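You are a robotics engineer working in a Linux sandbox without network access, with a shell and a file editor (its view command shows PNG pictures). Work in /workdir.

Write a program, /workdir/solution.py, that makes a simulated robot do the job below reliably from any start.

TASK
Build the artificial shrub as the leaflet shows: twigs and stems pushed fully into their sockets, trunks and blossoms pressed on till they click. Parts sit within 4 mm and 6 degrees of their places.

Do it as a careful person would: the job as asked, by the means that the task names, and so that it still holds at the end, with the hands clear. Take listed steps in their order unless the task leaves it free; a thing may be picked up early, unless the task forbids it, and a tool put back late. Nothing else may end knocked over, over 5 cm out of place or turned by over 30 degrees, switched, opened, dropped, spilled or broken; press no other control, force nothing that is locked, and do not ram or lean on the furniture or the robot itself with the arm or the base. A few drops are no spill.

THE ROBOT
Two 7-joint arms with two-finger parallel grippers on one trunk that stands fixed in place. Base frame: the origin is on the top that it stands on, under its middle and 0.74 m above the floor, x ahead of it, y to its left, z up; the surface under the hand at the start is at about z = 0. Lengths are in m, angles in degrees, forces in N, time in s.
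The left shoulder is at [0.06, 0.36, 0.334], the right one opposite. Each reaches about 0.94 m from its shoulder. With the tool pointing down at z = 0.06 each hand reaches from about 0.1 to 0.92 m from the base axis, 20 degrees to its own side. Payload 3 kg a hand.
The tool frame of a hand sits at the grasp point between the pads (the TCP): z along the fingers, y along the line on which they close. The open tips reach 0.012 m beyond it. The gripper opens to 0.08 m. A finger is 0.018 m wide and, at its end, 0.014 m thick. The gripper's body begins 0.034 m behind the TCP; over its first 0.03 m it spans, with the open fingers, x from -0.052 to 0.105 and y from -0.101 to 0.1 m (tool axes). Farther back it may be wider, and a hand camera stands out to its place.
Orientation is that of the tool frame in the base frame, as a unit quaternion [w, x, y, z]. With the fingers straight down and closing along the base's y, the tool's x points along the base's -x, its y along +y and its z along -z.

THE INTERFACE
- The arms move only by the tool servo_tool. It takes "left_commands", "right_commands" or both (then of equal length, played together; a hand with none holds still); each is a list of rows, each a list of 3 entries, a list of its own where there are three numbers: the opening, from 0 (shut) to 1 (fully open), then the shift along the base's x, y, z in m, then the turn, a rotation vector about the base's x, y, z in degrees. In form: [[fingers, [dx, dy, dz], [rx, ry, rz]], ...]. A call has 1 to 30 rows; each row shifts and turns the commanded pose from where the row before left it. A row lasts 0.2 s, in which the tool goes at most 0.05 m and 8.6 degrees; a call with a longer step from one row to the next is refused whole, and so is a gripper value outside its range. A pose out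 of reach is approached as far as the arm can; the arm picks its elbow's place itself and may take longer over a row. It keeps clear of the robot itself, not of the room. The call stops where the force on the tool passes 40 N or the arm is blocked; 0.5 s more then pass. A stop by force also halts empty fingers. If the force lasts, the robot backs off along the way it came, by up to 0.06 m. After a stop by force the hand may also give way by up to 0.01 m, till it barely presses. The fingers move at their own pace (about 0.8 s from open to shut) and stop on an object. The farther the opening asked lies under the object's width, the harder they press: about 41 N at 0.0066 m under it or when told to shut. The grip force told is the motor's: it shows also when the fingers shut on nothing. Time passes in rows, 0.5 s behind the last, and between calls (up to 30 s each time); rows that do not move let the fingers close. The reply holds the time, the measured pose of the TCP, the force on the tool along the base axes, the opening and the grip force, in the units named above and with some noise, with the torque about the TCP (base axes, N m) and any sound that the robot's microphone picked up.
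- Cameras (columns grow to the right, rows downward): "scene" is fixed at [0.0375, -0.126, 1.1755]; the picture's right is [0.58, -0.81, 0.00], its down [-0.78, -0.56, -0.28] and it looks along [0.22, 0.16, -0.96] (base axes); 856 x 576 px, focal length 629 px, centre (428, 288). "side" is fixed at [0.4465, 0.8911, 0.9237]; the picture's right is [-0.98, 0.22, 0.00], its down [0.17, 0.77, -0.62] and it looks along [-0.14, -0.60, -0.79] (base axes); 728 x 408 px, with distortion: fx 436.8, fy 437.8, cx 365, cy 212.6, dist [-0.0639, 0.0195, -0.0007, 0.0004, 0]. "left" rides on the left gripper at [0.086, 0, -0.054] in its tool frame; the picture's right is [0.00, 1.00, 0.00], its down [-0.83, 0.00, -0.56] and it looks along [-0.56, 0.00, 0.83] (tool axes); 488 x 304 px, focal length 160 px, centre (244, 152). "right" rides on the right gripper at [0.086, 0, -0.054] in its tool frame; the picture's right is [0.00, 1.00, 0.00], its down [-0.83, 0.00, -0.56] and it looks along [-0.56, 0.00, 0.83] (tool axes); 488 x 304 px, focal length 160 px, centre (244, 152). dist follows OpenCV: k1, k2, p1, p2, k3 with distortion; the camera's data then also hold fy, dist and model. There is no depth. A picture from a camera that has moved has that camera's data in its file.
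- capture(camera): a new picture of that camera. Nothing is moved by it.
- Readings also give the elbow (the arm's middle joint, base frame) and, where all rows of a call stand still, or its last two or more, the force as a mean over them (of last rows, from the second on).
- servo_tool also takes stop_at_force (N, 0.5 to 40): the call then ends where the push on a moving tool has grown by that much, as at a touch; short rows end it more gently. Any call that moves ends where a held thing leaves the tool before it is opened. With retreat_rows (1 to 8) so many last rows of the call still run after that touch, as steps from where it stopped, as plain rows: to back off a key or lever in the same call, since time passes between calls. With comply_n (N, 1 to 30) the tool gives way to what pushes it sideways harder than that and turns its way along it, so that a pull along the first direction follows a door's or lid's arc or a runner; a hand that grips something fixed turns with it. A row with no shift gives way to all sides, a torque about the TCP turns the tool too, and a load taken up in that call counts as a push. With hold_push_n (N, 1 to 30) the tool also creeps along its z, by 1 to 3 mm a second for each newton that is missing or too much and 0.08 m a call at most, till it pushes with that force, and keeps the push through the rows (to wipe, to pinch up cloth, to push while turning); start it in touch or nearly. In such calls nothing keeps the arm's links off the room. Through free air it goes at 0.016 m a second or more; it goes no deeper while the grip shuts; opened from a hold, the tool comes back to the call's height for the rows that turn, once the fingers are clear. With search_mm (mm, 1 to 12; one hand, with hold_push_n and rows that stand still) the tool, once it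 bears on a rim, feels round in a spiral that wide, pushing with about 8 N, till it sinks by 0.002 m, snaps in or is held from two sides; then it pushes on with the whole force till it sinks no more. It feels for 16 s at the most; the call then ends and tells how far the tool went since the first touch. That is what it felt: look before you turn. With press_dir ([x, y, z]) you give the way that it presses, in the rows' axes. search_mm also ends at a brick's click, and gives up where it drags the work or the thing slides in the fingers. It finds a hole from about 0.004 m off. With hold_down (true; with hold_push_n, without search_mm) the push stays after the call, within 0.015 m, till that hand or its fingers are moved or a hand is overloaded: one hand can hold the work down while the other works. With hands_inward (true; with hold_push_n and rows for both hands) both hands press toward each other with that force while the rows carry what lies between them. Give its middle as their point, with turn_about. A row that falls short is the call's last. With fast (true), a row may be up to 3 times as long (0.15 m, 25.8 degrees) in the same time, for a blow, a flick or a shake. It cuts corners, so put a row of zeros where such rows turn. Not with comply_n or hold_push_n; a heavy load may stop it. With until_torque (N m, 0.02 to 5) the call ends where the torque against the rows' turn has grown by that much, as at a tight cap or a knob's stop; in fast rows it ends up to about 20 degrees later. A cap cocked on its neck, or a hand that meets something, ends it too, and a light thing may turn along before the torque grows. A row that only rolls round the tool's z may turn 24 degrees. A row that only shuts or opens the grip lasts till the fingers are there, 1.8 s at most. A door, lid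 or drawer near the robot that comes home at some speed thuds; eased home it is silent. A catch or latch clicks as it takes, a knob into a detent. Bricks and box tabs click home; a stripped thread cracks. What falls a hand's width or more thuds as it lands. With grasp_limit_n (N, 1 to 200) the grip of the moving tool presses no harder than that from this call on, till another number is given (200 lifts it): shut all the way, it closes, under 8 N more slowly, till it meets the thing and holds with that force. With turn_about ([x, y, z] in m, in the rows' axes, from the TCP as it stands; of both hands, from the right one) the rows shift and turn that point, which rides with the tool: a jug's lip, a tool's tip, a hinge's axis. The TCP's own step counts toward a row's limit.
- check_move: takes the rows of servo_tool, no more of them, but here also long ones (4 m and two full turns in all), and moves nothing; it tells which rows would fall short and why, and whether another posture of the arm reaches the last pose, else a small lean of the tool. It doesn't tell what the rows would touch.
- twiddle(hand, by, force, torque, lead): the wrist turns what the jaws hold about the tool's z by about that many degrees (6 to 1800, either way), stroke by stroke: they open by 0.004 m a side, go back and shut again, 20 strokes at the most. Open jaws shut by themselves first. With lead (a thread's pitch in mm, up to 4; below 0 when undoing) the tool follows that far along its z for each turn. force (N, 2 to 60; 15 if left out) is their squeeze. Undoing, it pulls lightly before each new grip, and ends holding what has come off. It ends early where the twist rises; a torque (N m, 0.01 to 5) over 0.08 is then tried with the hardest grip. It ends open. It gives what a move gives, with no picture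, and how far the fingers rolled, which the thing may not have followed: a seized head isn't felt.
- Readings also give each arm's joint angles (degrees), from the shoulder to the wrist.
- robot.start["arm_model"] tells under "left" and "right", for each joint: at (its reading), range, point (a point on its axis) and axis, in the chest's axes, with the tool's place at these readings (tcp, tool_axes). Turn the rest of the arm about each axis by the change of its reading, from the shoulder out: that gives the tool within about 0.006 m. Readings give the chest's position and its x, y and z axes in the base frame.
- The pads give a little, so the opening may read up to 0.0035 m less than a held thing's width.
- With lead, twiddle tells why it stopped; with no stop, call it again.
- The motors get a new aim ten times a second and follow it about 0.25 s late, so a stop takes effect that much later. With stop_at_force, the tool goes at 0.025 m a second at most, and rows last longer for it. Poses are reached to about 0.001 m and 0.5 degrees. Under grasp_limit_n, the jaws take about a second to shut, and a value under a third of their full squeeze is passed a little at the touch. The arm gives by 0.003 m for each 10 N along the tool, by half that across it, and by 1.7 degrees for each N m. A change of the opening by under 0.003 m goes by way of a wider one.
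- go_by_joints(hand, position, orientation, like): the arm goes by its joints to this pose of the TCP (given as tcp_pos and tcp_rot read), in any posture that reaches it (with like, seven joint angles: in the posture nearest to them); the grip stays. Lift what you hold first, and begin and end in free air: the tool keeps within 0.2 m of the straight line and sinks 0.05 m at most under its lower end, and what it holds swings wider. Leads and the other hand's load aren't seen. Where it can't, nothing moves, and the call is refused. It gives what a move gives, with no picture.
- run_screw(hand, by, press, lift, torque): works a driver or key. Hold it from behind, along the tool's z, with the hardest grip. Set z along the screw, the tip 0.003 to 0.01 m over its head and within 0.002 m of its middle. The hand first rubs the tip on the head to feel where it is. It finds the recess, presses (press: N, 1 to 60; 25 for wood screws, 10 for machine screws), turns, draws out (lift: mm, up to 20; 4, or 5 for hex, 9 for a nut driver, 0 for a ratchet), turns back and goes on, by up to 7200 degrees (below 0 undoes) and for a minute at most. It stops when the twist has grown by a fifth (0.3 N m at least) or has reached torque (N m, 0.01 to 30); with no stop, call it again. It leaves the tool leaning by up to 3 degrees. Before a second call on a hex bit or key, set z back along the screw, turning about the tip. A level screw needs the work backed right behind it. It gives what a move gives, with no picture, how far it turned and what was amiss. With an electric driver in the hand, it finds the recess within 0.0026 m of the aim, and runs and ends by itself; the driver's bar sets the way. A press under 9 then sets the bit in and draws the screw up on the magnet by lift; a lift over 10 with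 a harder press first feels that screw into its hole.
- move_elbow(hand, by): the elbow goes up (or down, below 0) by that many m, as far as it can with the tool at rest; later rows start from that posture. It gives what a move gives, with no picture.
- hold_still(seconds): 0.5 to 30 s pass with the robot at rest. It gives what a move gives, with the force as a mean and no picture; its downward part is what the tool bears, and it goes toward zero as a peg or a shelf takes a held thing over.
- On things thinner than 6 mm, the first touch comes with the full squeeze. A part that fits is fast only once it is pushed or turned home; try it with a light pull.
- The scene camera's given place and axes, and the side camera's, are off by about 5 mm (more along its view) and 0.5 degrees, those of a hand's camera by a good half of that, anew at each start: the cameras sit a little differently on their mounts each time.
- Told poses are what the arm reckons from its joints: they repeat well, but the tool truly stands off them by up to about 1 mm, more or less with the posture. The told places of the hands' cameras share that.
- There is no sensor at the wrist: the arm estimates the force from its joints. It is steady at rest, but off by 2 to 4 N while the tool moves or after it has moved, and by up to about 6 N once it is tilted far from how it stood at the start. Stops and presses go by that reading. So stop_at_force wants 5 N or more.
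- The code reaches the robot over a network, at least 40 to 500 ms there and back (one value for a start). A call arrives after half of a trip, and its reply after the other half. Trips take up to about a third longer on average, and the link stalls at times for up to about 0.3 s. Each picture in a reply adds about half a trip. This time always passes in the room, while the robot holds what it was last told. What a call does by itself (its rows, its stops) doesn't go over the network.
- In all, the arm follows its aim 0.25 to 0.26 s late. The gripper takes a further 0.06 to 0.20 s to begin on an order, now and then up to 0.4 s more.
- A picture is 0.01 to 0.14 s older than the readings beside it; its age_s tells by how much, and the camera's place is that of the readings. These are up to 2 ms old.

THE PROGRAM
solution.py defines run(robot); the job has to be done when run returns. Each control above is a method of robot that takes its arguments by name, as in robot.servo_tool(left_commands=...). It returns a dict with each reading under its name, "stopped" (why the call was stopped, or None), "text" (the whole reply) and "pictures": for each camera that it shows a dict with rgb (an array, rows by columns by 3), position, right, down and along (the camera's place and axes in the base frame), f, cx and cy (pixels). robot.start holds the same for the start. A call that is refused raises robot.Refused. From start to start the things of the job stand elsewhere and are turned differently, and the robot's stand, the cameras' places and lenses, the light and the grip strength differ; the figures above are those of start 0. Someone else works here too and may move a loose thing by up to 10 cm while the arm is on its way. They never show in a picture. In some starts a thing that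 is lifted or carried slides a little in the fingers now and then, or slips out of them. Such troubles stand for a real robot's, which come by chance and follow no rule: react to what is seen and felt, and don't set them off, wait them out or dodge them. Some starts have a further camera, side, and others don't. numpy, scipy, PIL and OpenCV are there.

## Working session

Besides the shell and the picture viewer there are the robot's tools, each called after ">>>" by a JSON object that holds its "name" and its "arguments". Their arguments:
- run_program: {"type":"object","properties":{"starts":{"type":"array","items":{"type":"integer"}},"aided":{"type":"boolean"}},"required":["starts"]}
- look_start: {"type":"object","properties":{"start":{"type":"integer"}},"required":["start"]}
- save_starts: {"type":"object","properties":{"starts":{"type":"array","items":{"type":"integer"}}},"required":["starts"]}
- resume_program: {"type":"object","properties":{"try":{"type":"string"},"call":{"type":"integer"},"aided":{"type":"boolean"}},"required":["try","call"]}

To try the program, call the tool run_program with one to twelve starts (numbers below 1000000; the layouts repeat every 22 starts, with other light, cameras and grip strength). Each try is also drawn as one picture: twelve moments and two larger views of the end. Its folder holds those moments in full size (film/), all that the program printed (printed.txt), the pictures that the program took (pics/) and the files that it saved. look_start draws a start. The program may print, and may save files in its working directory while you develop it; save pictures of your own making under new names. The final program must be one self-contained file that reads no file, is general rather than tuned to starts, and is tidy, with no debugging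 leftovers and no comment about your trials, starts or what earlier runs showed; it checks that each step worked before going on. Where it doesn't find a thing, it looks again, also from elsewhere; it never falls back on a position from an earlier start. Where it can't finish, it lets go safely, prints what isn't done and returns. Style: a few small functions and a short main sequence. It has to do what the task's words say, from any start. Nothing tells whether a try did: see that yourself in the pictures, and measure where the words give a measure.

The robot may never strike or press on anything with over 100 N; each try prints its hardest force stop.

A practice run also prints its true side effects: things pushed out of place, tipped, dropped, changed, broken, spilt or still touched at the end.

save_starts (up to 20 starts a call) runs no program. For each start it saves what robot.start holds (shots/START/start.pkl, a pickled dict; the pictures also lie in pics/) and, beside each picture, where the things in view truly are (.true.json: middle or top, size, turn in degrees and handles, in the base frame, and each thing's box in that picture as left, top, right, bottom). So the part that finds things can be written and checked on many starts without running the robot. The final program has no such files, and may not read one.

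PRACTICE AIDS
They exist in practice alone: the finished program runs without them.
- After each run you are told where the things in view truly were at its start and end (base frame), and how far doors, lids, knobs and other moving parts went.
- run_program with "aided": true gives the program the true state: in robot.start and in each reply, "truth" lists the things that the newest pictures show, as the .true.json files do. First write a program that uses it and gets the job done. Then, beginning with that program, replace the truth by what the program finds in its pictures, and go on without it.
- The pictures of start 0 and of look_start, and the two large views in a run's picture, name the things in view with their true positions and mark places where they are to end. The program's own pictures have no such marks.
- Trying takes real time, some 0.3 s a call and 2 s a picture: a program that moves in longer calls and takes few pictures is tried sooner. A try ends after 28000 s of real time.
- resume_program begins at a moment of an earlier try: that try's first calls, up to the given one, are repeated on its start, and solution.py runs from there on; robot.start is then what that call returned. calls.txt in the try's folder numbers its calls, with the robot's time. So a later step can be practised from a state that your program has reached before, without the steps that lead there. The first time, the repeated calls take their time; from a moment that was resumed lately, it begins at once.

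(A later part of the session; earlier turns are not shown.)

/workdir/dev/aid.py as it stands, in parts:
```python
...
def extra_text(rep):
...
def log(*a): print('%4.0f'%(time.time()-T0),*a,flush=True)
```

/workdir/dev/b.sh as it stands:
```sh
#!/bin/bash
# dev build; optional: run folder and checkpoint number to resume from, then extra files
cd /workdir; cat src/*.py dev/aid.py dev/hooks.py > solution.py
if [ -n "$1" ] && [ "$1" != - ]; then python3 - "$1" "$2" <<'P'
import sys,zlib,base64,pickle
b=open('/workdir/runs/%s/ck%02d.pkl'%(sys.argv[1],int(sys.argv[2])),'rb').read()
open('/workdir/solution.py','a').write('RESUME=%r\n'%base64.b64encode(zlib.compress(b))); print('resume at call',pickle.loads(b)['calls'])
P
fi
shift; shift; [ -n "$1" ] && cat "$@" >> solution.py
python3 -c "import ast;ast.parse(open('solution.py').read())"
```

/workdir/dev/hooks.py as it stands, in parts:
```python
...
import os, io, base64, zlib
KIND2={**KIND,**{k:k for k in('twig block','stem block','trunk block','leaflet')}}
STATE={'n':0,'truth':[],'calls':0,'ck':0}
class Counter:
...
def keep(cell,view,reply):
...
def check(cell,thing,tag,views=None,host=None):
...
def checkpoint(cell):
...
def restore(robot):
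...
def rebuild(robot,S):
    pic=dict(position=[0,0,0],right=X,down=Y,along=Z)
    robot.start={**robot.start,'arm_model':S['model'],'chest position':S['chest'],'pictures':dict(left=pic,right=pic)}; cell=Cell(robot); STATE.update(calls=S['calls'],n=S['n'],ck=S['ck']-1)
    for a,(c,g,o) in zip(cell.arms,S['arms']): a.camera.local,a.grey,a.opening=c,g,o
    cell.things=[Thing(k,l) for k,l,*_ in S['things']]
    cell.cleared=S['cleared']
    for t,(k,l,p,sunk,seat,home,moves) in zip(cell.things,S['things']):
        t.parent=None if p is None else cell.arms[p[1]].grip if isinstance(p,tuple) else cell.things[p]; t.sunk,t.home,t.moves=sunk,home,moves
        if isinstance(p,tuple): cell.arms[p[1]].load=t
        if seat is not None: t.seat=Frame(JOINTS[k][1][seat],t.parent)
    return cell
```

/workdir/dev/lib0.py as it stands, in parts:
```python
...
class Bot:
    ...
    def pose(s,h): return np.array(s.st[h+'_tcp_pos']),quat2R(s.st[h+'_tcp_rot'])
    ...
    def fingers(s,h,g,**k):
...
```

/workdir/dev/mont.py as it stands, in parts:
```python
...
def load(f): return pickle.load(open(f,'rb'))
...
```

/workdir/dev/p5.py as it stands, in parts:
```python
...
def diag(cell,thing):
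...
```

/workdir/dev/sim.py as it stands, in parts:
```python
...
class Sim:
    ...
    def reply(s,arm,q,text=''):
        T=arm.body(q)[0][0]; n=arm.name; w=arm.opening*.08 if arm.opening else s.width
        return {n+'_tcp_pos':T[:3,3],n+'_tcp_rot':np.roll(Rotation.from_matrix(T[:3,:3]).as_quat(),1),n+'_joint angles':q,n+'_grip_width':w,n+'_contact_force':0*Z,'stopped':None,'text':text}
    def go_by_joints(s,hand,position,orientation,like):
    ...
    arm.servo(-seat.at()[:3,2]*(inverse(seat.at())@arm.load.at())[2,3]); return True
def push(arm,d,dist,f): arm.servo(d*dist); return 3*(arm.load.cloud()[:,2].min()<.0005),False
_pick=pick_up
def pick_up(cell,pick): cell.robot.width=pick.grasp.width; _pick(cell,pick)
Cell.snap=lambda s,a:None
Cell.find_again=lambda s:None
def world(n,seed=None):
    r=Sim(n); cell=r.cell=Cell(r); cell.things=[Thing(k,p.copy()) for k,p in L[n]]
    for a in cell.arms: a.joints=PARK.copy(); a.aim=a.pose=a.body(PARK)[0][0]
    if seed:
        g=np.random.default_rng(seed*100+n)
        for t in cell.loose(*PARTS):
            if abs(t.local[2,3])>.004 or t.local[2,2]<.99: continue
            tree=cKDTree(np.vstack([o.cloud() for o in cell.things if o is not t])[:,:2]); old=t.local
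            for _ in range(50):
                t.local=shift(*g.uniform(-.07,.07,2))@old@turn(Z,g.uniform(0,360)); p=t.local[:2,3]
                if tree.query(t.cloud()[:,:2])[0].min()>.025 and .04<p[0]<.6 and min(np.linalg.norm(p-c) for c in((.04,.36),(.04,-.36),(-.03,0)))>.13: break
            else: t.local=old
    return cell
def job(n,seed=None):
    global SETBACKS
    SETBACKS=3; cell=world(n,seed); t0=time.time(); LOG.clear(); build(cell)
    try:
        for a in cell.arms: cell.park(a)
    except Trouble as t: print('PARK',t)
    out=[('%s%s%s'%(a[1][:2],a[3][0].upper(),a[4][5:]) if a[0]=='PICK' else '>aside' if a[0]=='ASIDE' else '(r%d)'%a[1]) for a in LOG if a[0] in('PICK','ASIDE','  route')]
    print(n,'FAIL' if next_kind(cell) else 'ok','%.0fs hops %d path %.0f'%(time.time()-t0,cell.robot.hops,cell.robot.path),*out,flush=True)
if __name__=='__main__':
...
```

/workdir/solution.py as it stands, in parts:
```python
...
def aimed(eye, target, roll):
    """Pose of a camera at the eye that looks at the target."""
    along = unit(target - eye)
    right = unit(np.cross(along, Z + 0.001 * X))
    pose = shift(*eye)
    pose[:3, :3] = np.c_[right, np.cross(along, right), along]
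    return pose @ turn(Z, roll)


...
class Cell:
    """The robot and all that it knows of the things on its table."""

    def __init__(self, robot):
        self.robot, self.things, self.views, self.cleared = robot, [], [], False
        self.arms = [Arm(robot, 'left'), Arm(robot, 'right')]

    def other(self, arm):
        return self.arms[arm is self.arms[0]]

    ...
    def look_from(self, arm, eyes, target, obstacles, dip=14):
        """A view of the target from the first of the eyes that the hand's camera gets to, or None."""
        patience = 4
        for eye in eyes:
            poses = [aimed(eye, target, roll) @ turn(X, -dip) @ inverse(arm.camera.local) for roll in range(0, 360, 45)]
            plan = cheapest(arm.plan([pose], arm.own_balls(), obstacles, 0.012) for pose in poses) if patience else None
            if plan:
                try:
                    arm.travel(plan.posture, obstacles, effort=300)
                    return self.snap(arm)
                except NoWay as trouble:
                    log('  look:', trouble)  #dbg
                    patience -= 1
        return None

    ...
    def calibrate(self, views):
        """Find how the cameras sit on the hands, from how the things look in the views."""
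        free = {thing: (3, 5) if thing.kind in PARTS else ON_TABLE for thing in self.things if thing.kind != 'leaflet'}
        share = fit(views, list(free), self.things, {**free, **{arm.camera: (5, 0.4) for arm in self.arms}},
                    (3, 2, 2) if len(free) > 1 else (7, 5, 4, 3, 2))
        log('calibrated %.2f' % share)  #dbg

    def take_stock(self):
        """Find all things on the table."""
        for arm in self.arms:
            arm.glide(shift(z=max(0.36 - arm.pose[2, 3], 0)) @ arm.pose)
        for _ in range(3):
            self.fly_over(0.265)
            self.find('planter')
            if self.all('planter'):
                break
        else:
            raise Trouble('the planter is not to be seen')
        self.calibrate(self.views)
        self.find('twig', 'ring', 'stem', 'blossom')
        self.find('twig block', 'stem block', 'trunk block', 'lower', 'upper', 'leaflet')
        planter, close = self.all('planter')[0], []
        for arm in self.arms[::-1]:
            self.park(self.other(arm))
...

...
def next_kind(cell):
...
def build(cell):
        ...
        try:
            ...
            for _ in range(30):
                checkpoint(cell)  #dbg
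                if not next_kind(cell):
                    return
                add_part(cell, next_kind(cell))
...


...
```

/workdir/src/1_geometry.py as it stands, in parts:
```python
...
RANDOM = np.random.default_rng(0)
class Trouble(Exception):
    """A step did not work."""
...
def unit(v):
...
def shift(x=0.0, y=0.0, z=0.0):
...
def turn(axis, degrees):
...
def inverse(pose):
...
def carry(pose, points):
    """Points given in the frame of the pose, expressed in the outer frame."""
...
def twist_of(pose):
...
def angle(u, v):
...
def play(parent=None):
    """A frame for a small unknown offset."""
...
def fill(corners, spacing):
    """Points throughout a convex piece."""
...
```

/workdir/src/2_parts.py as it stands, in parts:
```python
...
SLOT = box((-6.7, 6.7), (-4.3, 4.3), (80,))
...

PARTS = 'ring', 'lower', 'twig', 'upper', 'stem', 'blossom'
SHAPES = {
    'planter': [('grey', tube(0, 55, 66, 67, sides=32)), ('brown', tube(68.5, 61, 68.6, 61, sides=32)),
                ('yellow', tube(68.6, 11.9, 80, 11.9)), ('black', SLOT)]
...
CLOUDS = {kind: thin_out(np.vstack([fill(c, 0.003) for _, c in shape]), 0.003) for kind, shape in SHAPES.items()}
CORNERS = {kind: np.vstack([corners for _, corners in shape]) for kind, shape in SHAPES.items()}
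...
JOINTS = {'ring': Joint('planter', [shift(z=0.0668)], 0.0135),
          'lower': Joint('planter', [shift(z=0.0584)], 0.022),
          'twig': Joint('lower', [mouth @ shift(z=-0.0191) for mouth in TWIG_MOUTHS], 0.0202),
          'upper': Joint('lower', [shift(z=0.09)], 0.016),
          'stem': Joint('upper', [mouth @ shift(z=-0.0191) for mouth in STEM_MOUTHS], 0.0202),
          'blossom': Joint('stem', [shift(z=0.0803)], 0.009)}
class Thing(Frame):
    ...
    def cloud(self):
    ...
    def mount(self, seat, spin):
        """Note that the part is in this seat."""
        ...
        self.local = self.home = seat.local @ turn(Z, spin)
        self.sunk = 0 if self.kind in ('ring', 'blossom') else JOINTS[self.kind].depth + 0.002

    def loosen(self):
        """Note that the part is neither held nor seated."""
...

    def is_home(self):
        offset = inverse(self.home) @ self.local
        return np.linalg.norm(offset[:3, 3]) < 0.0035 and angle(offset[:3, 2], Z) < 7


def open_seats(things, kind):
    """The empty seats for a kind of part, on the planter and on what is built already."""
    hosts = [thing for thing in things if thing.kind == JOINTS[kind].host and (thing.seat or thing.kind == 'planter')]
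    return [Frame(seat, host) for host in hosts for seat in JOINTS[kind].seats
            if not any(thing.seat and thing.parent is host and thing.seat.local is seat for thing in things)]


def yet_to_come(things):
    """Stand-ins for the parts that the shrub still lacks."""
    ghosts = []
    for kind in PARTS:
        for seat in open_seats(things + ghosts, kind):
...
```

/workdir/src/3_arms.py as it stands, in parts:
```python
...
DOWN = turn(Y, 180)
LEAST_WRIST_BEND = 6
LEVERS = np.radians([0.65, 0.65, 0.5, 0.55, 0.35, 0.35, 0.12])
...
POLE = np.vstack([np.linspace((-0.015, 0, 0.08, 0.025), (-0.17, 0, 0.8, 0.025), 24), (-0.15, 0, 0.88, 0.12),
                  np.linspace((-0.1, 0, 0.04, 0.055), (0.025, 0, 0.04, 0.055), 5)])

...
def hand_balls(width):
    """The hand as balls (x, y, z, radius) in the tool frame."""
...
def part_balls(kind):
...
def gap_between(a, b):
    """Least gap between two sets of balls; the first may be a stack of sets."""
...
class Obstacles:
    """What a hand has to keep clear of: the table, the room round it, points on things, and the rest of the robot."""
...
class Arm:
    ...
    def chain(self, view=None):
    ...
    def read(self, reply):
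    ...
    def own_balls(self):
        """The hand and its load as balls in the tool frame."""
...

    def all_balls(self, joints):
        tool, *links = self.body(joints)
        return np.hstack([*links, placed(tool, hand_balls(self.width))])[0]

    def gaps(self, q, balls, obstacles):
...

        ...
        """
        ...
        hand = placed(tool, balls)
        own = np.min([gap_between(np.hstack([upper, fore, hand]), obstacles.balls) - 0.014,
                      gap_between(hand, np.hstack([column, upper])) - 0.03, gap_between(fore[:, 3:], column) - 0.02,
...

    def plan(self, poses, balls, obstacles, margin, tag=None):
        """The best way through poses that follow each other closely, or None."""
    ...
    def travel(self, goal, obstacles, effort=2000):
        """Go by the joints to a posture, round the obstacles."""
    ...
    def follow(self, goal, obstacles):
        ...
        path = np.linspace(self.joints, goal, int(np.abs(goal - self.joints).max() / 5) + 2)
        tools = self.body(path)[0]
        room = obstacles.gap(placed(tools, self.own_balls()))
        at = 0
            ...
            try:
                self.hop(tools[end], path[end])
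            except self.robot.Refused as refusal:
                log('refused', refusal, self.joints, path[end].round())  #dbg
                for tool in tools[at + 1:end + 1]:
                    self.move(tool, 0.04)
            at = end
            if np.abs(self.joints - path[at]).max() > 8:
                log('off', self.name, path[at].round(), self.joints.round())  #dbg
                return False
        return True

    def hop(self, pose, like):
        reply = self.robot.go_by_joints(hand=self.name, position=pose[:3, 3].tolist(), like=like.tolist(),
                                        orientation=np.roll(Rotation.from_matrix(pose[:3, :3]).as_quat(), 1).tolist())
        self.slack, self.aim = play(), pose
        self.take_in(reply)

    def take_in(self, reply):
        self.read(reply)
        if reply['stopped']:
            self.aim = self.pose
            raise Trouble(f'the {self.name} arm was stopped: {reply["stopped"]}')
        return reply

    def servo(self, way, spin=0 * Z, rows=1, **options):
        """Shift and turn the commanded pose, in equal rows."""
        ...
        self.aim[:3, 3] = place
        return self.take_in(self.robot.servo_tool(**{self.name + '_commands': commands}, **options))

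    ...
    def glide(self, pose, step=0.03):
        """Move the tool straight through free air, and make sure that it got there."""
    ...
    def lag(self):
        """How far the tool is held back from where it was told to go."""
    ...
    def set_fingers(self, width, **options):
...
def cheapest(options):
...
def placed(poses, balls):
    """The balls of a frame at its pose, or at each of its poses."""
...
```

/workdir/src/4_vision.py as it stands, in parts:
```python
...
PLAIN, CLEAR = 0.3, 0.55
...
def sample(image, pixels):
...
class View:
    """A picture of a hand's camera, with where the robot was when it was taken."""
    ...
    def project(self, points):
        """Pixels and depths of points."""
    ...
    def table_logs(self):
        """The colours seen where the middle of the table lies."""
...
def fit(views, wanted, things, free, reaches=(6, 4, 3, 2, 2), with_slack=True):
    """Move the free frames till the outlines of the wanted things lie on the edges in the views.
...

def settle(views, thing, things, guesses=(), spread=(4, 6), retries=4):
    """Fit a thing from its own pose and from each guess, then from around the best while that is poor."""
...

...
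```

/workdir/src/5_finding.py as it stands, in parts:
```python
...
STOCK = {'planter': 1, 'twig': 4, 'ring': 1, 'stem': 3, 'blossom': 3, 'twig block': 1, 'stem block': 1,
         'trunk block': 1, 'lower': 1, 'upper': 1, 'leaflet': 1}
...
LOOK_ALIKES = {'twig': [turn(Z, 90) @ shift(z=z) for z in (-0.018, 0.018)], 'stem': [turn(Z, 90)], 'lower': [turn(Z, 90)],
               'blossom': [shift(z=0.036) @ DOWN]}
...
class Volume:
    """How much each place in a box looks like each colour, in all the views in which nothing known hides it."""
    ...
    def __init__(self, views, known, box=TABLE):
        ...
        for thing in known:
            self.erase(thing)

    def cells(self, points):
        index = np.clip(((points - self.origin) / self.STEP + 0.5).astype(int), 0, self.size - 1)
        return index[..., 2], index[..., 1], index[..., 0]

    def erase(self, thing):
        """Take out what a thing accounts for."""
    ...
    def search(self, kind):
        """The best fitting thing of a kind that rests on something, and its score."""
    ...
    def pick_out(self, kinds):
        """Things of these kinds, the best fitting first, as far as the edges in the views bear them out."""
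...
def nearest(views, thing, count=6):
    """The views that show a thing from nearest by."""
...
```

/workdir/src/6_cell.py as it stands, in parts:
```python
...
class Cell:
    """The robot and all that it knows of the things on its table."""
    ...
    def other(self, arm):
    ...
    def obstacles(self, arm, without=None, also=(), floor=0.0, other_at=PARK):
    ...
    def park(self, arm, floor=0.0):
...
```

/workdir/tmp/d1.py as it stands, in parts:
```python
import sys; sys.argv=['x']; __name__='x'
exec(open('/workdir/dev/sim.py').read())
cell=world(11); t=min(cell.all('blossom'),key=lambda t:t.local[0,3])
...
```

View /workdir/tmp/a.jpg

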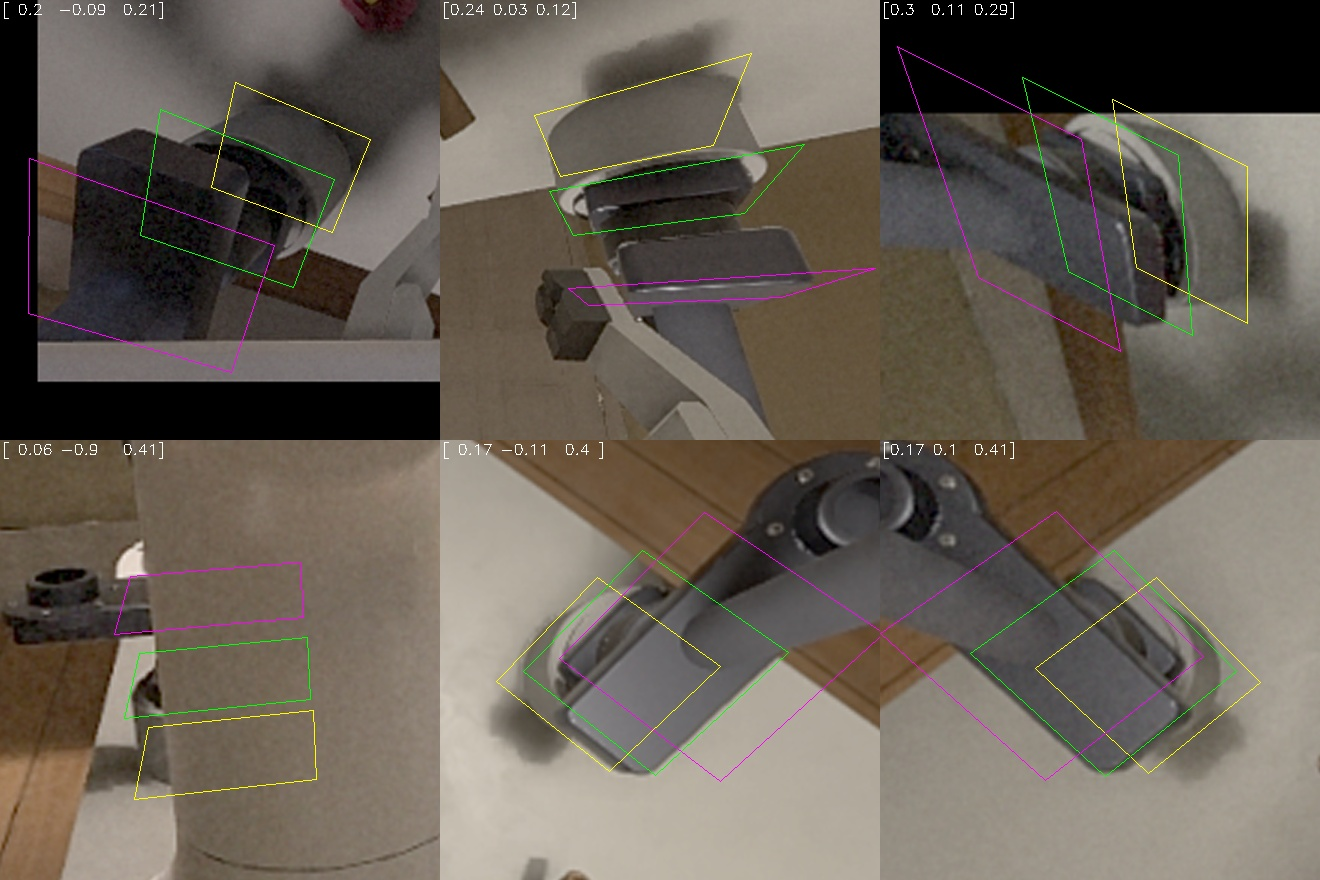

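```bash
cd /workdir
python3 - <<'P'
s=open('src/3_arms.py').read()
s=s.replace("""                  np.linspace((-0.1, 0, 0.04, 0.055), (0.025, 0, 0.04, 0.055), 5)])""","""                  np.linspace((-0.12, 0, 0.087, 0.03), (0.052, 0, 0.087, 0.03), 9), (0, 0, 0.02, 0.055), (0, 0, 0.05, 0.045)])""")
open('src/3_arms.py','w').write(s)
P
cat > dev/e30.py <<'P'
import re
def goto(cell,arm,pose):
    ob=cell.obstacles(arm,floor=.2,other_at=cell.other(arm).joints); p=arm.plan([pose],arm.own_balls(),ob,.005)
    if not p: log('no plan'); return False
    arm.travel(p.posture,ob); return True
def run(robot):
    cell=Cell(Counter(robot)); L,R=cell.arms
    for a in cell.arms: a.glide(shift(z=max(0.36-a.pose[2,3],0))@a.pose)
    cell.park(R,.26); L.set_fingers(.012); R.set_fingers(.04)
    part=shift(.45,0,.45)@turn(X,90)      # axis toward -y
    for gt,gh in((90,0),(-90,180),(180,0),(135,0)):
        cell.park(R,.26)
        g=part@turn(Z,90)@turn(Z,gh+0)@DOWN@turn(Y,gt)
        if g[2,2]>0.1: g=part@turn(Z,-90)@turn(Z,gh)@DOWN@turn(Y,gt)
        if not goto(cell,L,g): continue
        for h in(0,90,180,270):
            t=part@shift(z=.17)@turn(Z,h)@DOWN
            if not goto(cell,R,t): continue
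            rep=robot.check_move(right_commands=[[.5,[0,.05,0],[0,0,0]]]+[[.5,[0,.005,0],[0,0,0]]]*24)
            txt=extra_text(rep); m=re.search(r'row\w* (\d+)',txt); n=int(m[1]) if m else 26; d=.17-.05-.005*(n-2)
            tt=part@shift(z=d)@turn(Z,h)@DOWN
            log('giver',gt,gh,'taker',h,'last free TCP distance %.3f'%d,'gap %.3f'%gap_between(placed(tt,hand_balls(.04)),L.all_balls(L.joints)),txt[:150])
P
bash dev/b.sh - - dev/e30.py
```

```text
(no output)
```

>>> {"name": "run_program", "arguments": {"starts": [4], "aided": true}}

```text
start 4: the program ran to its end; ended at 115 s after 60 calls; force stops 0; side effects: none; picture: runs/031_start4/film.png
truly, at the start (base frame, m): green moss ring middle [0.271, -0.426, 0.008], turned -88.0 degrees; leafy twig middle [0.432, 0.435, 0.076], turned 174.0 degrees; leafy twig middle [0.169, 0.009, 0.076], turned 123.0 degrees; leafy twig middle [0.392, 0.241, 0.076], turned 163.0 degrees; leafy twig middle [0.485, -0.039, 0.076], turned -132.0 degrees; flower stem middle [0.242, -0.298, 0.045], turned 21.0 degrees; flower stem middle [0.451, -0.206, 0.045], turned -173.0 degrees; flower stem middle [0.376, -0.53, 0.045], turned 64.0 degrees; long lower trunk middle [0.098, 0.194, 0.053], turned -162.0 degrees; short upper trunk middle [0.269, 0.342, 0.04], turned -130.0 degrees; pink camellia blossom middle [0.162, -0.165, 0.015], turned -21.0 degrees; pink camellia blossom middle [0.188, -0.451, 0.015], turned 169.0 degrees; pink camellia blossom middle [0.454, -0.378, 0.015], turned -106.0 degrees; leaflet middle [0.618, -0.39, 0.133], turned -89.0 degrees; leaflet middle [0.896, 0.3, 0.133], turned 90.0 degrees; stem block middle [0.36, -0.29, 0.013], turned -90.0 degrees
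truly, at the end (base frame, m): green moss ring middle [0.271, -0.426, 0.008], turned -88.0 degrees; leafy twig middle [0.432, 0.435, 0.076], turned 174.0 degrees; leafy twig middle [0.169, 0.009, 0.076], turned 123.0 degrees; leafy twig middle [0.392, 0.241, 0.076], turned 163.0 degrees; leafy twig middle [0.485, -0.039, 0.076], turned -132.0 degrees; flower stem middle [0.242, -0.298, 0.045], turned 21.0 degrees; flower stem middle [0.451, -0.206, 0.045], turned -173.0 degrees; flower stem middle [0.376, -0.53, 0.045], turned 64.0 degrees; long lower trunk middle [0.098, 0.194, 0.053], turned -162.0 degrees; short upper trunk middle [0.269, 0.342, 0.04], turned -130.0 degrees; pink camellia blossom middle [0.162, -0.165, 0.015], turned -21.0 degrees; pink camellia blossom middle [0.188, -0.451, 0.015], turned 169.0 degrees; pink camellia blossom middle [0.454, -0.378, 0.015], turned -106.0 degrees; weighted white planter middle [0.32, -0.05, 0.04], turned -90.0 degrees
   9 giver 90 0 taker 0 last free TCP distance 0.000 gap -0.037 every row is in reach
  10 giver 90 0 taker 90 last free TCP distance 0.000 gap -0.005 every row is in reach
  12 giver 90 0 taker 180 last free TCP distance 0.000 gap -0.037 every row is in reach
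  16 giver 90 0 taker 270 last free TCP distance 0.000 gap -0.011 every row is in reach
  22 giver -90 180 taker 0 last free TCP distance 0.000 gap -0.020 every row is in reach
  23 giver -90 180 taker 90 last free TCP distance 0.000 gap -0.012 every row is in reach
  25 giver -90 180 taker 180 last free TCP distance 0.000 gap -0.020 every row is in reach
  29 giver -90 180 taker 270 last free TCP distance 0.000 gap -0.003 every row is in reach
  35 giver 180 0 taker 0 last free TCP distance 0.000 gap 0.011 every row is in reach
  37 giver 180 0 taker 90 last free TCP distance 0.000 gap -0.006 every row is in reach
  38 giver 180 0 taker 180 last free TCP distance 0.000 gap 0.011 every row is in reach
  41 giver 180 0 taker 270 last free TCP distance 0.000 gap -0.006 every row is in reach
  45 giver 135 0 taker 0 last free TCP distance 0.000 gap 0.003 every row is in reach
  47 giver 135 0 taker 90 last free TCP distance 0.000 gap -0.005 every row is in reach
  48 giver 135 0 taker 180 last free TCP distance 0.000 gap 0.003 every row is in reach
  51 giver 135 0 taker 270 last free TCP distance 0.000 gap -0.005 every row is in reach
```

```bash
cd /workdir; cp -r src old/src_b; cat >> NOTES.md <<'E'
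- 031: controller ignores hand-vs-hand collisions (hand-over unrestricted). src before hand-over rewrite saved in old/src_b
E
python3 - <<'P'
import re
def sub(f,a,b):
    s=open(f).read(); assert s.count(a)==1,(f,a,s.count(a)); open(f,'w').write(s.replace(a,b))
f='src/2_parts.py'
sub(f,'''    def is_home(self):
        offset = inverse(self.home) @ self.local
        return np.linalg.norm(offset[:3, 3]) < 0.0035 and angle(offset[:3, 2], Z) < 7
''','''    def is_home(self):
        offset = inverse(self.home) @ self.local
        return np.linalg.norm(offset[:3, 3]) < 0.0035 and angle(offset[:3, 2], Z) < 7

    def stands(self):
        """Whether it stands upright on the table. If so, its pose is made exactly so."""
        if self.parent or abs(self.local[2, 3]) > 0.005 or angle(self.local[:3, 2], Z) > (12 if self.kind in SQUAT else 5):
            return False
        middle = carry(self.local, CLOUDS[self.kind].mean(0)[2] * Z)
        self.local = shift(*middle[:2]) @ turn(Z, np.degrees(np.arctan2(*self.local[1::-1, 0])))
        return True

    def with_riders(self, things):
        """This thing and all that is built on it."""
        return [thing for thing in things if thing is self or self in dict(thing.chain())]
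''')
sub(f,"""PARTS = 'ring', 'lower', 'twig', 'upper', 'stem', 'blossom'
""","""PARTS = 'ring', 'lower', 'twig', 'upper', 'stem', 'blossom'
KEYED, SQUAT, LEAFY = ('lower', 'upper'), ('ring', 'blossom'), ('twig', 'stem')
""")
sub(f,"0 if self.kind in ('ring', 'blossom') else","0 if self.kind in SQUAT else")
f='src/3_arms.py'
sub(f,'''        tools = self.body(path)[0]
        room''','''        tools, _, _, forearms = self.body(path)
        room''')
sub(f,'''            try:
                self.hop(tools[end], path[end])
            except self.robot.Refused as refusal:
                log('refused', refusal, self.joints, path[end].round())  #dbg
                for tool in tools[at + 1:end + 1]:
                    self.move(tool, 0.04)
            at = end
            if np.abs(self.joints - path[at]).max() > 8:
''','''            while not self.hop(tools[end], path[end]):
                if end == at + 1:
                    self.move(tools[end], 0.04)
                    break
                end = (at + end + 1) // 2
            at = end
            if np.abs(self.body(self.joints)[3] - forearms[at]).max() > 0.03:
''')
sub(f,'''        reply = self.robot.go_by_joints(hand=self.name, position=pose[:3, 3].tolist(), like=like.tolist(),
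                                        orientation=np.roll(Rotation.from_matrix(pose[:3, :3]).as_quat(), 1).tolist())
        self.slack, self.aim = play(), pose
        self.take_in(reply)

    def take_in(self, reply):
        self.read(reply)
        if reply['stopped']:
            self.aim = self.pose
            raise Trouble(f'the {self.name} arm was stopped: {reply["stopped"]}')
        return reply
''','''        """Go by the joints to a pose, in a posture like this one. Tells whether the robot agreed to."""
        try:
            reply = self.robot.go_by_joints(hand=self.name, position=pose[:3, 3].tolist(), like=like.tolist(),
                                            orientation=np.roll(Rotation.from_matrix(pose[:3, :3]).as_quat(), 1).tolist())
        except self.robot.Refused:
            log('refused', self.joints, like.round())  #dbg
            return False
        self.slack, self.aim = play(), pose
        self.take_in(reply)
        return True

    def take_in(self, reply, may_stop=False):
        self.read(reply)
        if reply['stopped']:
            self.aim = self.pose
            if not may_stop:
                raise Trouble(f'the {self.name} arm was stopped')
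        return reply
''')
sub(f,"commands}, **options))","commands}, **options), 'stop_at_force' in options)")
sub(f,'''    def all_balls(self, joints):
        tool, *links = self.body(joints)
        return np.hstack([*links, placed(tool, hand_balls(self.width))])[0]
''','''    def all_balls(self, joints, berth=0.0):
        """The arm and the hand as balls, those of the arm larger by the berth."""
        tool, *links = self.body(joints)
        balls = np.hstack([*links, placed(tool, hand_balls(self.width))])[0]
        balls[balls[:, 3] >= 0.04, 3] += berth
        return balls
''')
sub(f,"obstacles.balls) - 0.014,","obstacles.balls) - 0.004,")
f='src/4_vision.py'
s=open(f).read(); a=s.index('def settle')
open(f,'w').write(s[:a]+'''def settle(views, thing, things, guesses=(), spread=(4, 6), enough=CLEAR):
    """Fit a thing from its own pose, and while that is poor from each guess and from around the best.

    Returns the share of its outline that the views bear out.
    """
    def attempt(local):
        thing.local = local
        return fit(views, thing.with_riders(things), things, {thing: spread}, (4, 3, 2), with_slack=False), thing.local

    def best():
        return max(tried, key=lambda result: result[0] + 0.05 * (result is tried[0]))

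    tried = [attempt(thing.local)]
    tried += (attempt(guess) for guess in guesses if best()[0] < enough)
    middle = shift(*CLOUDS[thing.kind].mean(0))
    for scale in np.linspace(0, 1, 4):
        if 0.1 < best()[0] < CLEAR:
            move, spin = RANDOM.normal(0, scale, (2, 3))
            tried.append(attempt(best()[1] @ middle @ shift(*move * spread[0] / 2000) @ turn(spin, spread[1]) @ inverse(middle)))
    log('    settle', thing.kind, np.round([t[0] for t in tried], 2))  #dbg
    share, thing.local = best()
    return share


def spins_of(thing):
    """The poses that a thing would have if it were turned about its axis."""
    return [thing.local @ turn(Z, spin) for spin in (20, -20, 40, -40, 60, -60, 80, -80)]


''')
f='src/5_finding.py'
sub(f,'''            self.erase(thing)
            guesses = [thing.local @ change for change in LOOK_ALIKES.get(kind, ())]
            if kind not in PARTS or settle(nearest(self.views, thing), thing, self.known + found + [thing], guesses) > PLAIN:
''','''            self.erase(thing)
            if kind == 'ring' and thing.local[2, 2] < 0:
                thing.local = thing.local @ shift(z=0.0136) @ DOWN
            guesses, things = [thing.local @ change for change in LOOK_ALIKES.get(kind, ())], self.known + found + [thing]
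            if kind not in PARTS or settle(nearest(self.views, thing), thing, things, guesses, enough=1) > PLAIN:
''')
P
cat > src/6_cell.py <<'P'
# ---------------------------------------------------------------- looking round

PARK = np.array([-80.0, -20, 0, 115, 0, 85, 0])
SURVEY = (0.55, 0.1), (0.36, 0.1), (0.17, 0.1), (0.36, 0.34), (0.55, 0.34), (0.55, 0.58), (0.36, 0.58), (0.17, 0.62)
ABOVE_ALL = 0.265
DIRECTIONS = np.array([(turn(Z, heading) @ turn(Y, -rise))[:3, 0] for rise in (48, 60, 72, 84) for heading in range(0, 360, 20)])
# How far a thing may be off, in mm and degrees: one that stands on the table, one that only slides on it, one in its seat.
STANDING = (4, 4, 0.01), (0.001, 0.001, 4)
SLIDING = (4, 4, 0.01), (0.001, 0.001, 0.2)
SEATED = (0.5, 0.5, 1), (3, 3, 5)


def aimed(eye, target, roll):
    """Pose of a camera at the eye that looks at the target."""
    along = unit(target - eye)
    right = unit(np.cross(along, Z + 0.001 * X))
    pose = shift(*eye)
    pose[:3, :3] = np.c_[right, np.cross(along, right), along]
    return pose @ turn(Z, roll)


def turn_to_slot(planter, views):
    """Turn the planter till its slot runs the way that the edges on the boss do, and covers the dark patch there."""
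    def light(pose):
        slot = carry(pose, fill(SLOT, 0.001))[None]
        return sum(sample(view.logs, view.project(slot)[0]).mean() for view in views)

    grid, vote = np.mgrid[-0.012:0.012:0.00025, -0.012:0.012:0.00025], 0
    top = carry(planter.at(), np.dstack([*grid, np.full(grid[0].shape, SLOT[0, 2])]))
    for view in views:
        patch = cv2.GaussianBlur(sample(np.exp(view.logs), view.project(top)[0]).mean(2), (0, 0), 2)
        slopes = np.dstack(np.gradient(patch))[np.hypot(*grid) < 0.009] @ (1, 1j)
        accord = np.average(np.exp(4j * np.angle(slopes)), weights=abs(slopes) ** 2 + 1e-9)
        vote += accord * abs(accord) ** 5
    planter.local = min((planter.local @ turn(Z, np.degrees(np.angle(vote)) / 4 + spin) for spin in (0, 90)), key=light)
    log('slot', np.degrees(np.arctan2(*planter.local[1::-1, 0])))  #dbg


class Cell:
    """The robot and all that it knows of the things on its table."""

    def __init__(self, robot):
        self.robot, self.things, self.views, self.cleared = robot, [], [], False
        self.arms = [Arm(robot, 'left'), Arm(robot, 'right')]

    def other(self, arm):
        return self.arms[arm is self.arms[0]]

    def all(self, kind):
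        return [thing for thing in self.things if thing.kind == kind]

    def loose(self, *kinds):
        return [thing for thing in self.things if thing.kind in kinds and not thing.parent]

    def missing(self, kinds):
        return [kind for kind in kinds for _ in range(STOCK[kind] - len(self.all(kind)))]

    def obstacles(self, arm, without=None, also=(), floor=0.0, other_stays=False):
        """What the arm has to keep clear of. The other arm counts as parked, unless it stays or holds something."""
        other = self.other(arm)
        clouds = [thing.cloud() for thing in [*self.things, *also] if thing not in (without, arm.load)]
        balls = other.all_balls(other.joints if other_stays or other.load else PARK, berth=0.036)
        return Obstacles(np.vstack(clouds + [-Z]), np.vstack([POLE + (0, 0, 0, 0.009), balls]), floor)

    def snap(self, arm):
        reply = self.robot.capture(camera=arm.name)
        view = View(reply['pictures'][arm.name], arm, self.arms)
        keep(self, view, reply)  #dbg
        return view

    def park(self, arm):
        if not arm.load and np.abs(arm.joints - PARK).max() > 12:
            arm.travel(PARK, self.obstacles(arm, floor=0 if self.things else ABOVE_ALL, other_stays=True))

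    def look_from(self, arm, eyes, target, obstacles, dip=14):
        """A view of the target from the first of the eyes that the hand's camera gets to, or None."""
        patience = 4
        for eye in eyes:
            poses = [aimed(eye, target, roll) @ turn(X, -dip) @ inverse(arm.camera.local) for roll in range(0, 360, 45)]
            plan = cheapest(arm.plan([pose], arm.own_balls(), obstacles, 0.012) for pose in poses) if patience else None
            if plan:
                try:
                    arm.travel(plan.posture, obstacles, effort=300)
                    return self.snap(arm)
                except NoWay:
                    log('  look: no way')  #dbg
                    patience -= 1
        return None

    def look_round(self, target, distance):
        """Views of a place from above and from different sides, by each hand."""
        views = []
        for arm in self.arms[::-1]:
            self.park(self.other(arm))
            obstacles, directions = self.obstacles(arm), DIRECTIONS
            for _ in range(3):
                directions = sorted(directions, key=lambda d: angle(d, arm.camera.at()[:3, 3] - target))
                views.append(self.look_from(arm, [target + distance * d for d in directions], target, obstacles))
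                directions = [d for d in directions if angle(d, arm.camera.at()[:3, 3] - target) > 45]
        return list(filter(None, views))

    def fly_over(self):
        """Views of the whole table from above, each time from somewhat different places."""
        self.views, stray = [], 0.05 if self.things else 0.02
        for arm in self.arms:
            if not self.things:
                arm.glide(shift(z=max(ABOVE_ALL + 0.095 - arm.pose[2, 3], 0)) @ arm.pose)
            elif arm.pose[2, 3] < ABOVE_ALL + 0.095:
                self.park(arm)
        for arm in self.arms:
            self.park(self.other(arm))
            side, views, obstacles = np.sign(arm.shoulder[1]), [], self.obstacles(arm, floor=ABOVE_ALL)
            for x, y in SURVEY[::int(side)] + RANDOM.uniform(-stray, stray, (len(SURVEY), 2)):
                target = np.array([0.6 * x + 0.13, side * (0.7 * y + 0.1), 0])
                views.append(self.look_from(arm, [np.array([x, side * y, z]) for z in (0.41, 0.5)], target, obstacles, 0))
            if not any(views):
                raise Trouble(f'the {arm.name} hand gets no view of the table')
            self.views += filter(None, views)
            arm.grey = np.median(np.vstack([view.table_logs() for view in views if view]), axis=0)

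    def find(self, *kinds):
        if self.missing(kinds):
            self.things += Volume(self.views, self.things).pick_out(self.missing(kinds))

    def find_planter(self):
        """Find the planter. If it was moved, what is built on it has moved along."""
        if not self.all('planter'):
            self.find('planter')
            if not self.all('planter'):
                raise Trouble('the planter is not to be seen')
            return self.calibrate(self.views, (7, 5, 4, 3, 2))
        planter = self.all('planter')[0]
        if settle(nearest(self.views, planter), planter, self.things, spread=SLIDING) < 0.45:
            for found in Volume(self.views, []).pick_out(['planter']):
                planter.local = shift(*found.local[:2, 3] - planter.local[:2, 3]) @ planter.local
            settle(nearest(self.views, planter), planter, self.things, spins_of(planter), STANDING)

    def calibrate(self, views, reaches):
        """Find how the cameras sit on the hands, from how the things look in the views."""
        free = {thing: STANDING if thing.stands() else (3, 5) for thing in self.loose(*STOCK) if thing.kind != 'leaflet'}
        share = fit(views, list(free), self.things, {**free, **{arm.camera: (5, 0.4) for arm in self.arms}}, reaches)
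        log('calibrated %.2f' % share, *[(arm.camera.local[:3, 3] * 1000).round(1) for arm in self.arms])  #dbg

    def check_seats(self):
        """Note which parts have come out of their seats, in part or altogether."""
        for thing in [thing for thing in self.things if thing.seat]:
            before = thing.local
            share = settle(nearest(self.views, thing), thing, self.things, spins_of(thing) * (thing.kind in LEAFY), SEATED)
            log('  seat', thing.kind, '%.2f' % share, (twist_of(inverse(thing.home) @ thing.local) * ([1000] * 3 + [57] * 3)).round(1))  #dbg
            if share > CLEAR and thing.kind in LEAFY and not thing.is_home() and thing.with_riders(self.things) == [thing]:
                thing.loosen()
            elif share < PLAIN and thing in self.things and (strays := Volume(self.views, self.things).pick_out([thing.kind])):
                self.things = [other for other in self.things if other not in thing.with_riders(self.things)] + strays
            elif share < CLEAR or thing.kind not in LEAFY:
                thing.local = before

    def survey(self):
        """Look over the table: check what is known, and find what is not."""
        self.fly_over()
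        self.find_planter()
        for thing in self.loose(*STOCK.keys() - {'planter', 'leaflet'}):
            if settle(nearest(self.views, thing), thing, self.things, spread=STANDING if thing.stands() else (4, 6)) < 0.5:
                self.things.remove(thing)
        self.check_seats()
        self.find('twig', 'ring', 'stem', 'blossom')
        self.find('twig block', 'stem block', 'trunk block', 'lower', 'upper', 'leaflet')
        if open_seats(self.things, 'lower'):
            planter = self.all('planter')[0]
            close = self.look_round(carry(planter.at(), SLOT.mean(0)), 0.17)
            self.calibrate(self.views + close, (3, 2, 2))
            turn_to_slot(planter, close)


P
cat > src/7_planning.py <<'P'
# ---------------------------------------------------------------- planning

Grasp = namedtuple('Grasp', 'pose width cost')
Pick = namedtuple('Pick', 'cost thing arm grasp posture seat', defaults=[None])
ALL_ROUND, ACROSS, ALONG = range(0, 360, 15), (0, 180), (90, 270)
# Where each part may be held: the height, how far the TCP stays short of the axis, the headings, and the width there.
# By its top a part can be put in. One that can only be reached at its foot is passed to the other hand.
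HANDLES = {
    'top': {'ring': [(0.018, 0, ALL_ROUND, 0.055)],
            'lower': [(0.095, 0, ALONG, 0.0206), (0.103, 0.003, ACROSS, 0.0176)],
            'twig': [(0.133, 0, ALONG, 0.0235)],
            'upper': [(0.07, 0, ALL_ROUND, 0.015), (0.074, 0.005, ALL_ROUND, 0.015)],
            'stem': [(0.081, 0, ALL_ROUND, 0.01), (0.081, 0.005, ALL_ROUND, 0.01)],
            'blossom': [(0.019, 0, ALL_ROUND, 0.044)]},
    'foot': {'ring': [],
             'lower': [(0.027, 0.003, ALL_ROUND, 0.022), (0.01, 0.004, ACROSS, 0.008), (0.01, 0.004, ALONG, 0.013)],
             'twig': [(0.032, 0.004, ALL_ROUND, 0.012)],
             'upper': [(0.026, 0.005, ALL_ROUND, 0.018)],
             'stem': [(0.032, 0.005, ALL_ROUND, 0.012)],
             'blossom': [(0.006, 0.003, ALL_ROUND, 0.023)]}}
# The handles with the tilts of the hand against the part's axis, in the order in which they are tried.
BY_TOP = [('top', tilts) for tilts in ((0, 15), (30,), (45,), (60,))]
ANYHOW = BY_TOP + [('foot', (90, 105, 120)), ('foot', (135, 150, 165, 180)), ('top', (75, 90)), ('foot', (45, 60, 75))]
EXTRA_OPENING, APPROACH, RUN_UP, MARGIN = 0.02, 0.055, 0.03, 0.003


def backed(pose, distance):
    return pose @ shift(z=-distance)


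def bulk(kind, pose):
    """How wide the part is where the fingers pass on their way to this grasp."""
    x, y, z = carry(inverse(pose), CLOUDS[kind]).T
    return 2 * abs(y[(abs(x) < 0.0105) & (z < 0.0125)]).max()


@functools.cache
def grasp_families(kind, end, tilts):
    """The grasps at this end of a part with the hand tilted so, in families that are alike at the seat."""
    families = {}
    for rank, (height, short, headings, width) in enumerate(HANDLES[end][kind]):
        def pose_at(heading, tilt):
            return backed(shift(z=height) @ turn(Z, heading) @ DOWN @ turn(Y, tilt), short)

        balls, handle = hand_balls(width), bulk(kind, pose_at(headings[0], 0)) if end == 'top' else width
        for heading, tilt in itertools.product(headings, {*tilts, *np.negative(tilts)} - {-180}):
            pose = pose_at(heading, tilt)
            body = placed(pose, balls[balls[:, 2] < -0.03])
            if bulk(kind, pose) < handle + 0.004 and gap_between(body, part_balls(kind)) > -0.002:
                key = rank, tilt, heading % 180 * (kind in KEYED and end == 'top')
                families.setdefault(key, []).append(Grasp(pose, width, abs(tilt) / 50 * (end == 'top') + rank))
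    return list(families.values())


def way_up(thing):
    """The shift that frees a part from where it stands."""
    pose = thing.at()
    in_hole = thing.sunk or pose[2, 3] > 0.004 and pose[2, 2] > 0.9
    return shift(*(0.028 * pose[:3, 2] if in_hole else 0.012 * Z))


def best_pick(arm, thing, family, obstacles):
    """The best way to take a part with a grasp of this family, or None."""
    tools = thing.at() @ np.array([grasp.pose for grasp in family])
    balls, picks = hand_balls(family[0].width + EXTRA_OPENING), []
    room = obstacles.gap(placed(tools, balls))
    for i in np.argsort(-room + RANDOM.uniform(0, 0.004, len(tools))):
        tool, grasp = tools[i], family[i]
        if len(picks) == 4 or room[i] < MARGIN or any(a is arm and np.abs(g.pose - grasp.pose).max() < 0.2 for a, g in thing.tried):
            continue
        away = backed(way_up(thing) @ tool, APPROACH)
        plan = arm.plan([backed(tool, APPROACH), tool, way_up(thing) @ tool, away], balls, obstacles, MARGIN)
        if plan and obstacles.gap(placed(away @ inverse(grasp.pose), part_balls(thing.kind))) > 0:
            picks.append(Pick(plan.cost + grasp.cost, thing, arm, grasp, plan.posture))
    return cheapest(picks)


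def easiest_pick(cell, thing, tiers, arms=None, also=()):
    """A way to take a part with a grasp of the first tier that has one, or None."""
    obstacles = {arm: cell.obstacles(arm, thing, also) for arm in arms or cell.arms}
    picks = (cheapest(best_pick(arm, thing, family, obstacles[arm]) for arm in obstacles
                      for family in grasp_families(thing.kind, *tier)) for tier in tiers)
    return next(filter(None, picks), None)


def place_plan(arm, kind, seat, grasp, obstacles, margin=MARGIN):
    """The best way to put a part that is held so into its seat, tagged with the part's spin, or None."""
    depth, balls, plans = JOINTS[kind].depth, hand_balls(grasp.width + EXTRA_OPENING), []
    for spin in ACROSS if kind in KEYED else ALL_ROUND:
        poses = [seat.at() @ turn(Z, spin) @ shift(z=z) @ grasp.pose for z in (depth + RUN_UP, depth, 0)]
        plans.append(arm.plan(poses + [backed(poses[-1], APPROACH)], balls, obstacles, margin - 0.003 * (kind == 'ring'), spin))
    return cheapest(plans)


def choose(cell, things, tiers=BY_TOP):
    """The pick and seat for the next step, with the hand as little tilted as can be.

    Where there is a choice of parts, the hardest seat comes first.
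    """
    kind = things[0].kind
    seats, found = open_seats(cell.things, kind), []
    obstacles = {(arm, thing): cell.obstacles(arm, thing) for arm in cell.arms for thing in things}
    for tier in tiers:
        options = {seat: [] for seat in seats}
        for arm, family in itertools.product(cell.arms, grasp_families(kind, *tier) if seats else ()):
            pick = cheapest(best_pick(arm, thing, family, obstacles[arm, thing]) for thing in things)
            for seat in seats if pick else ():
                if plan := place_plan(arm, kind, seat, pick.grasp, obstacles[arm, pick.thing]):
                    options[seat].append(pick._replace(cost=pick.cost + plan.cost, seat=seat))
        found += [cheapest(options[seat]) for seat in seats if options[seat]]
        seats = [seat for seat in seats if not options[seat]]
    return max(found, key=lambda pick: pick.cost, default=None)


def hemmed_in(cell):
    """The loose parts that would be hard to get at beside the finished shrub."""
    middle = cell.all('planter')[0].at()[:3, 3]
    ghosts = [Thing(ghost.kind, ghost.at() @ turn(Z, spin) @ np.diag((1.2, 1.2, 1.1, 1)))
              for ghost in yet_to_come(cell.things) for spin in (0, 45, 90)]
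    near = [thing for thing in cell.loose(*PARTS) if np.linalg.norm(thing.at()[:3, 3] - middle) < 0.3]
    return [thing for thing in near if not easiest_pick(cell, thing, BY_TOP[:2], also=ghosts)
            and (easiest_pick(cell, thing, BY_TOP[:2]) or not easiest_pick(cell, thing, BY_TOP[2:], also=ghosts))]


def free_spots(cell, arm):
    """Places on the table with room round them, the best first."""
    middle = cell.all('planter')[0].at()[:3, 3]
    spots = np.mgrid[0.12:0.6:0.04, -0.48:0.5:0.04].reshape(2, -1).T + (0, middle[1])
    points = np.vstack([thing.cloud() for thing in cell.things + yet_to_come(cell.things) if thing is not arm.load])
    room = cKDTree(points[:, :2]).query(spots)[0]
    for foot in [a.shoulder for a in cell.arms] + [POLE[0]]:
        room = np.minimum(room, np.linalg.norm(spots - foot[:2], axis=1) - 0.13)
    merit = np.minimum(room, 0.11) - 0.1 * np.linalg.norm(spots - middle[:2], axis=1)
    return [spots[i] for i in np.argsort(-merit)[:30] if room[i] > 0.05]


def aside_plans(cell, arm):
    """Ways to set the load down on the table, tagged with the tool's pose: upright, else with the hand pointing down."""
    obstacles, spots, balls = cell.obstacles(arm), free_spots(cell, arm), hand_balls(arm.width + EXTRA_OPENING)
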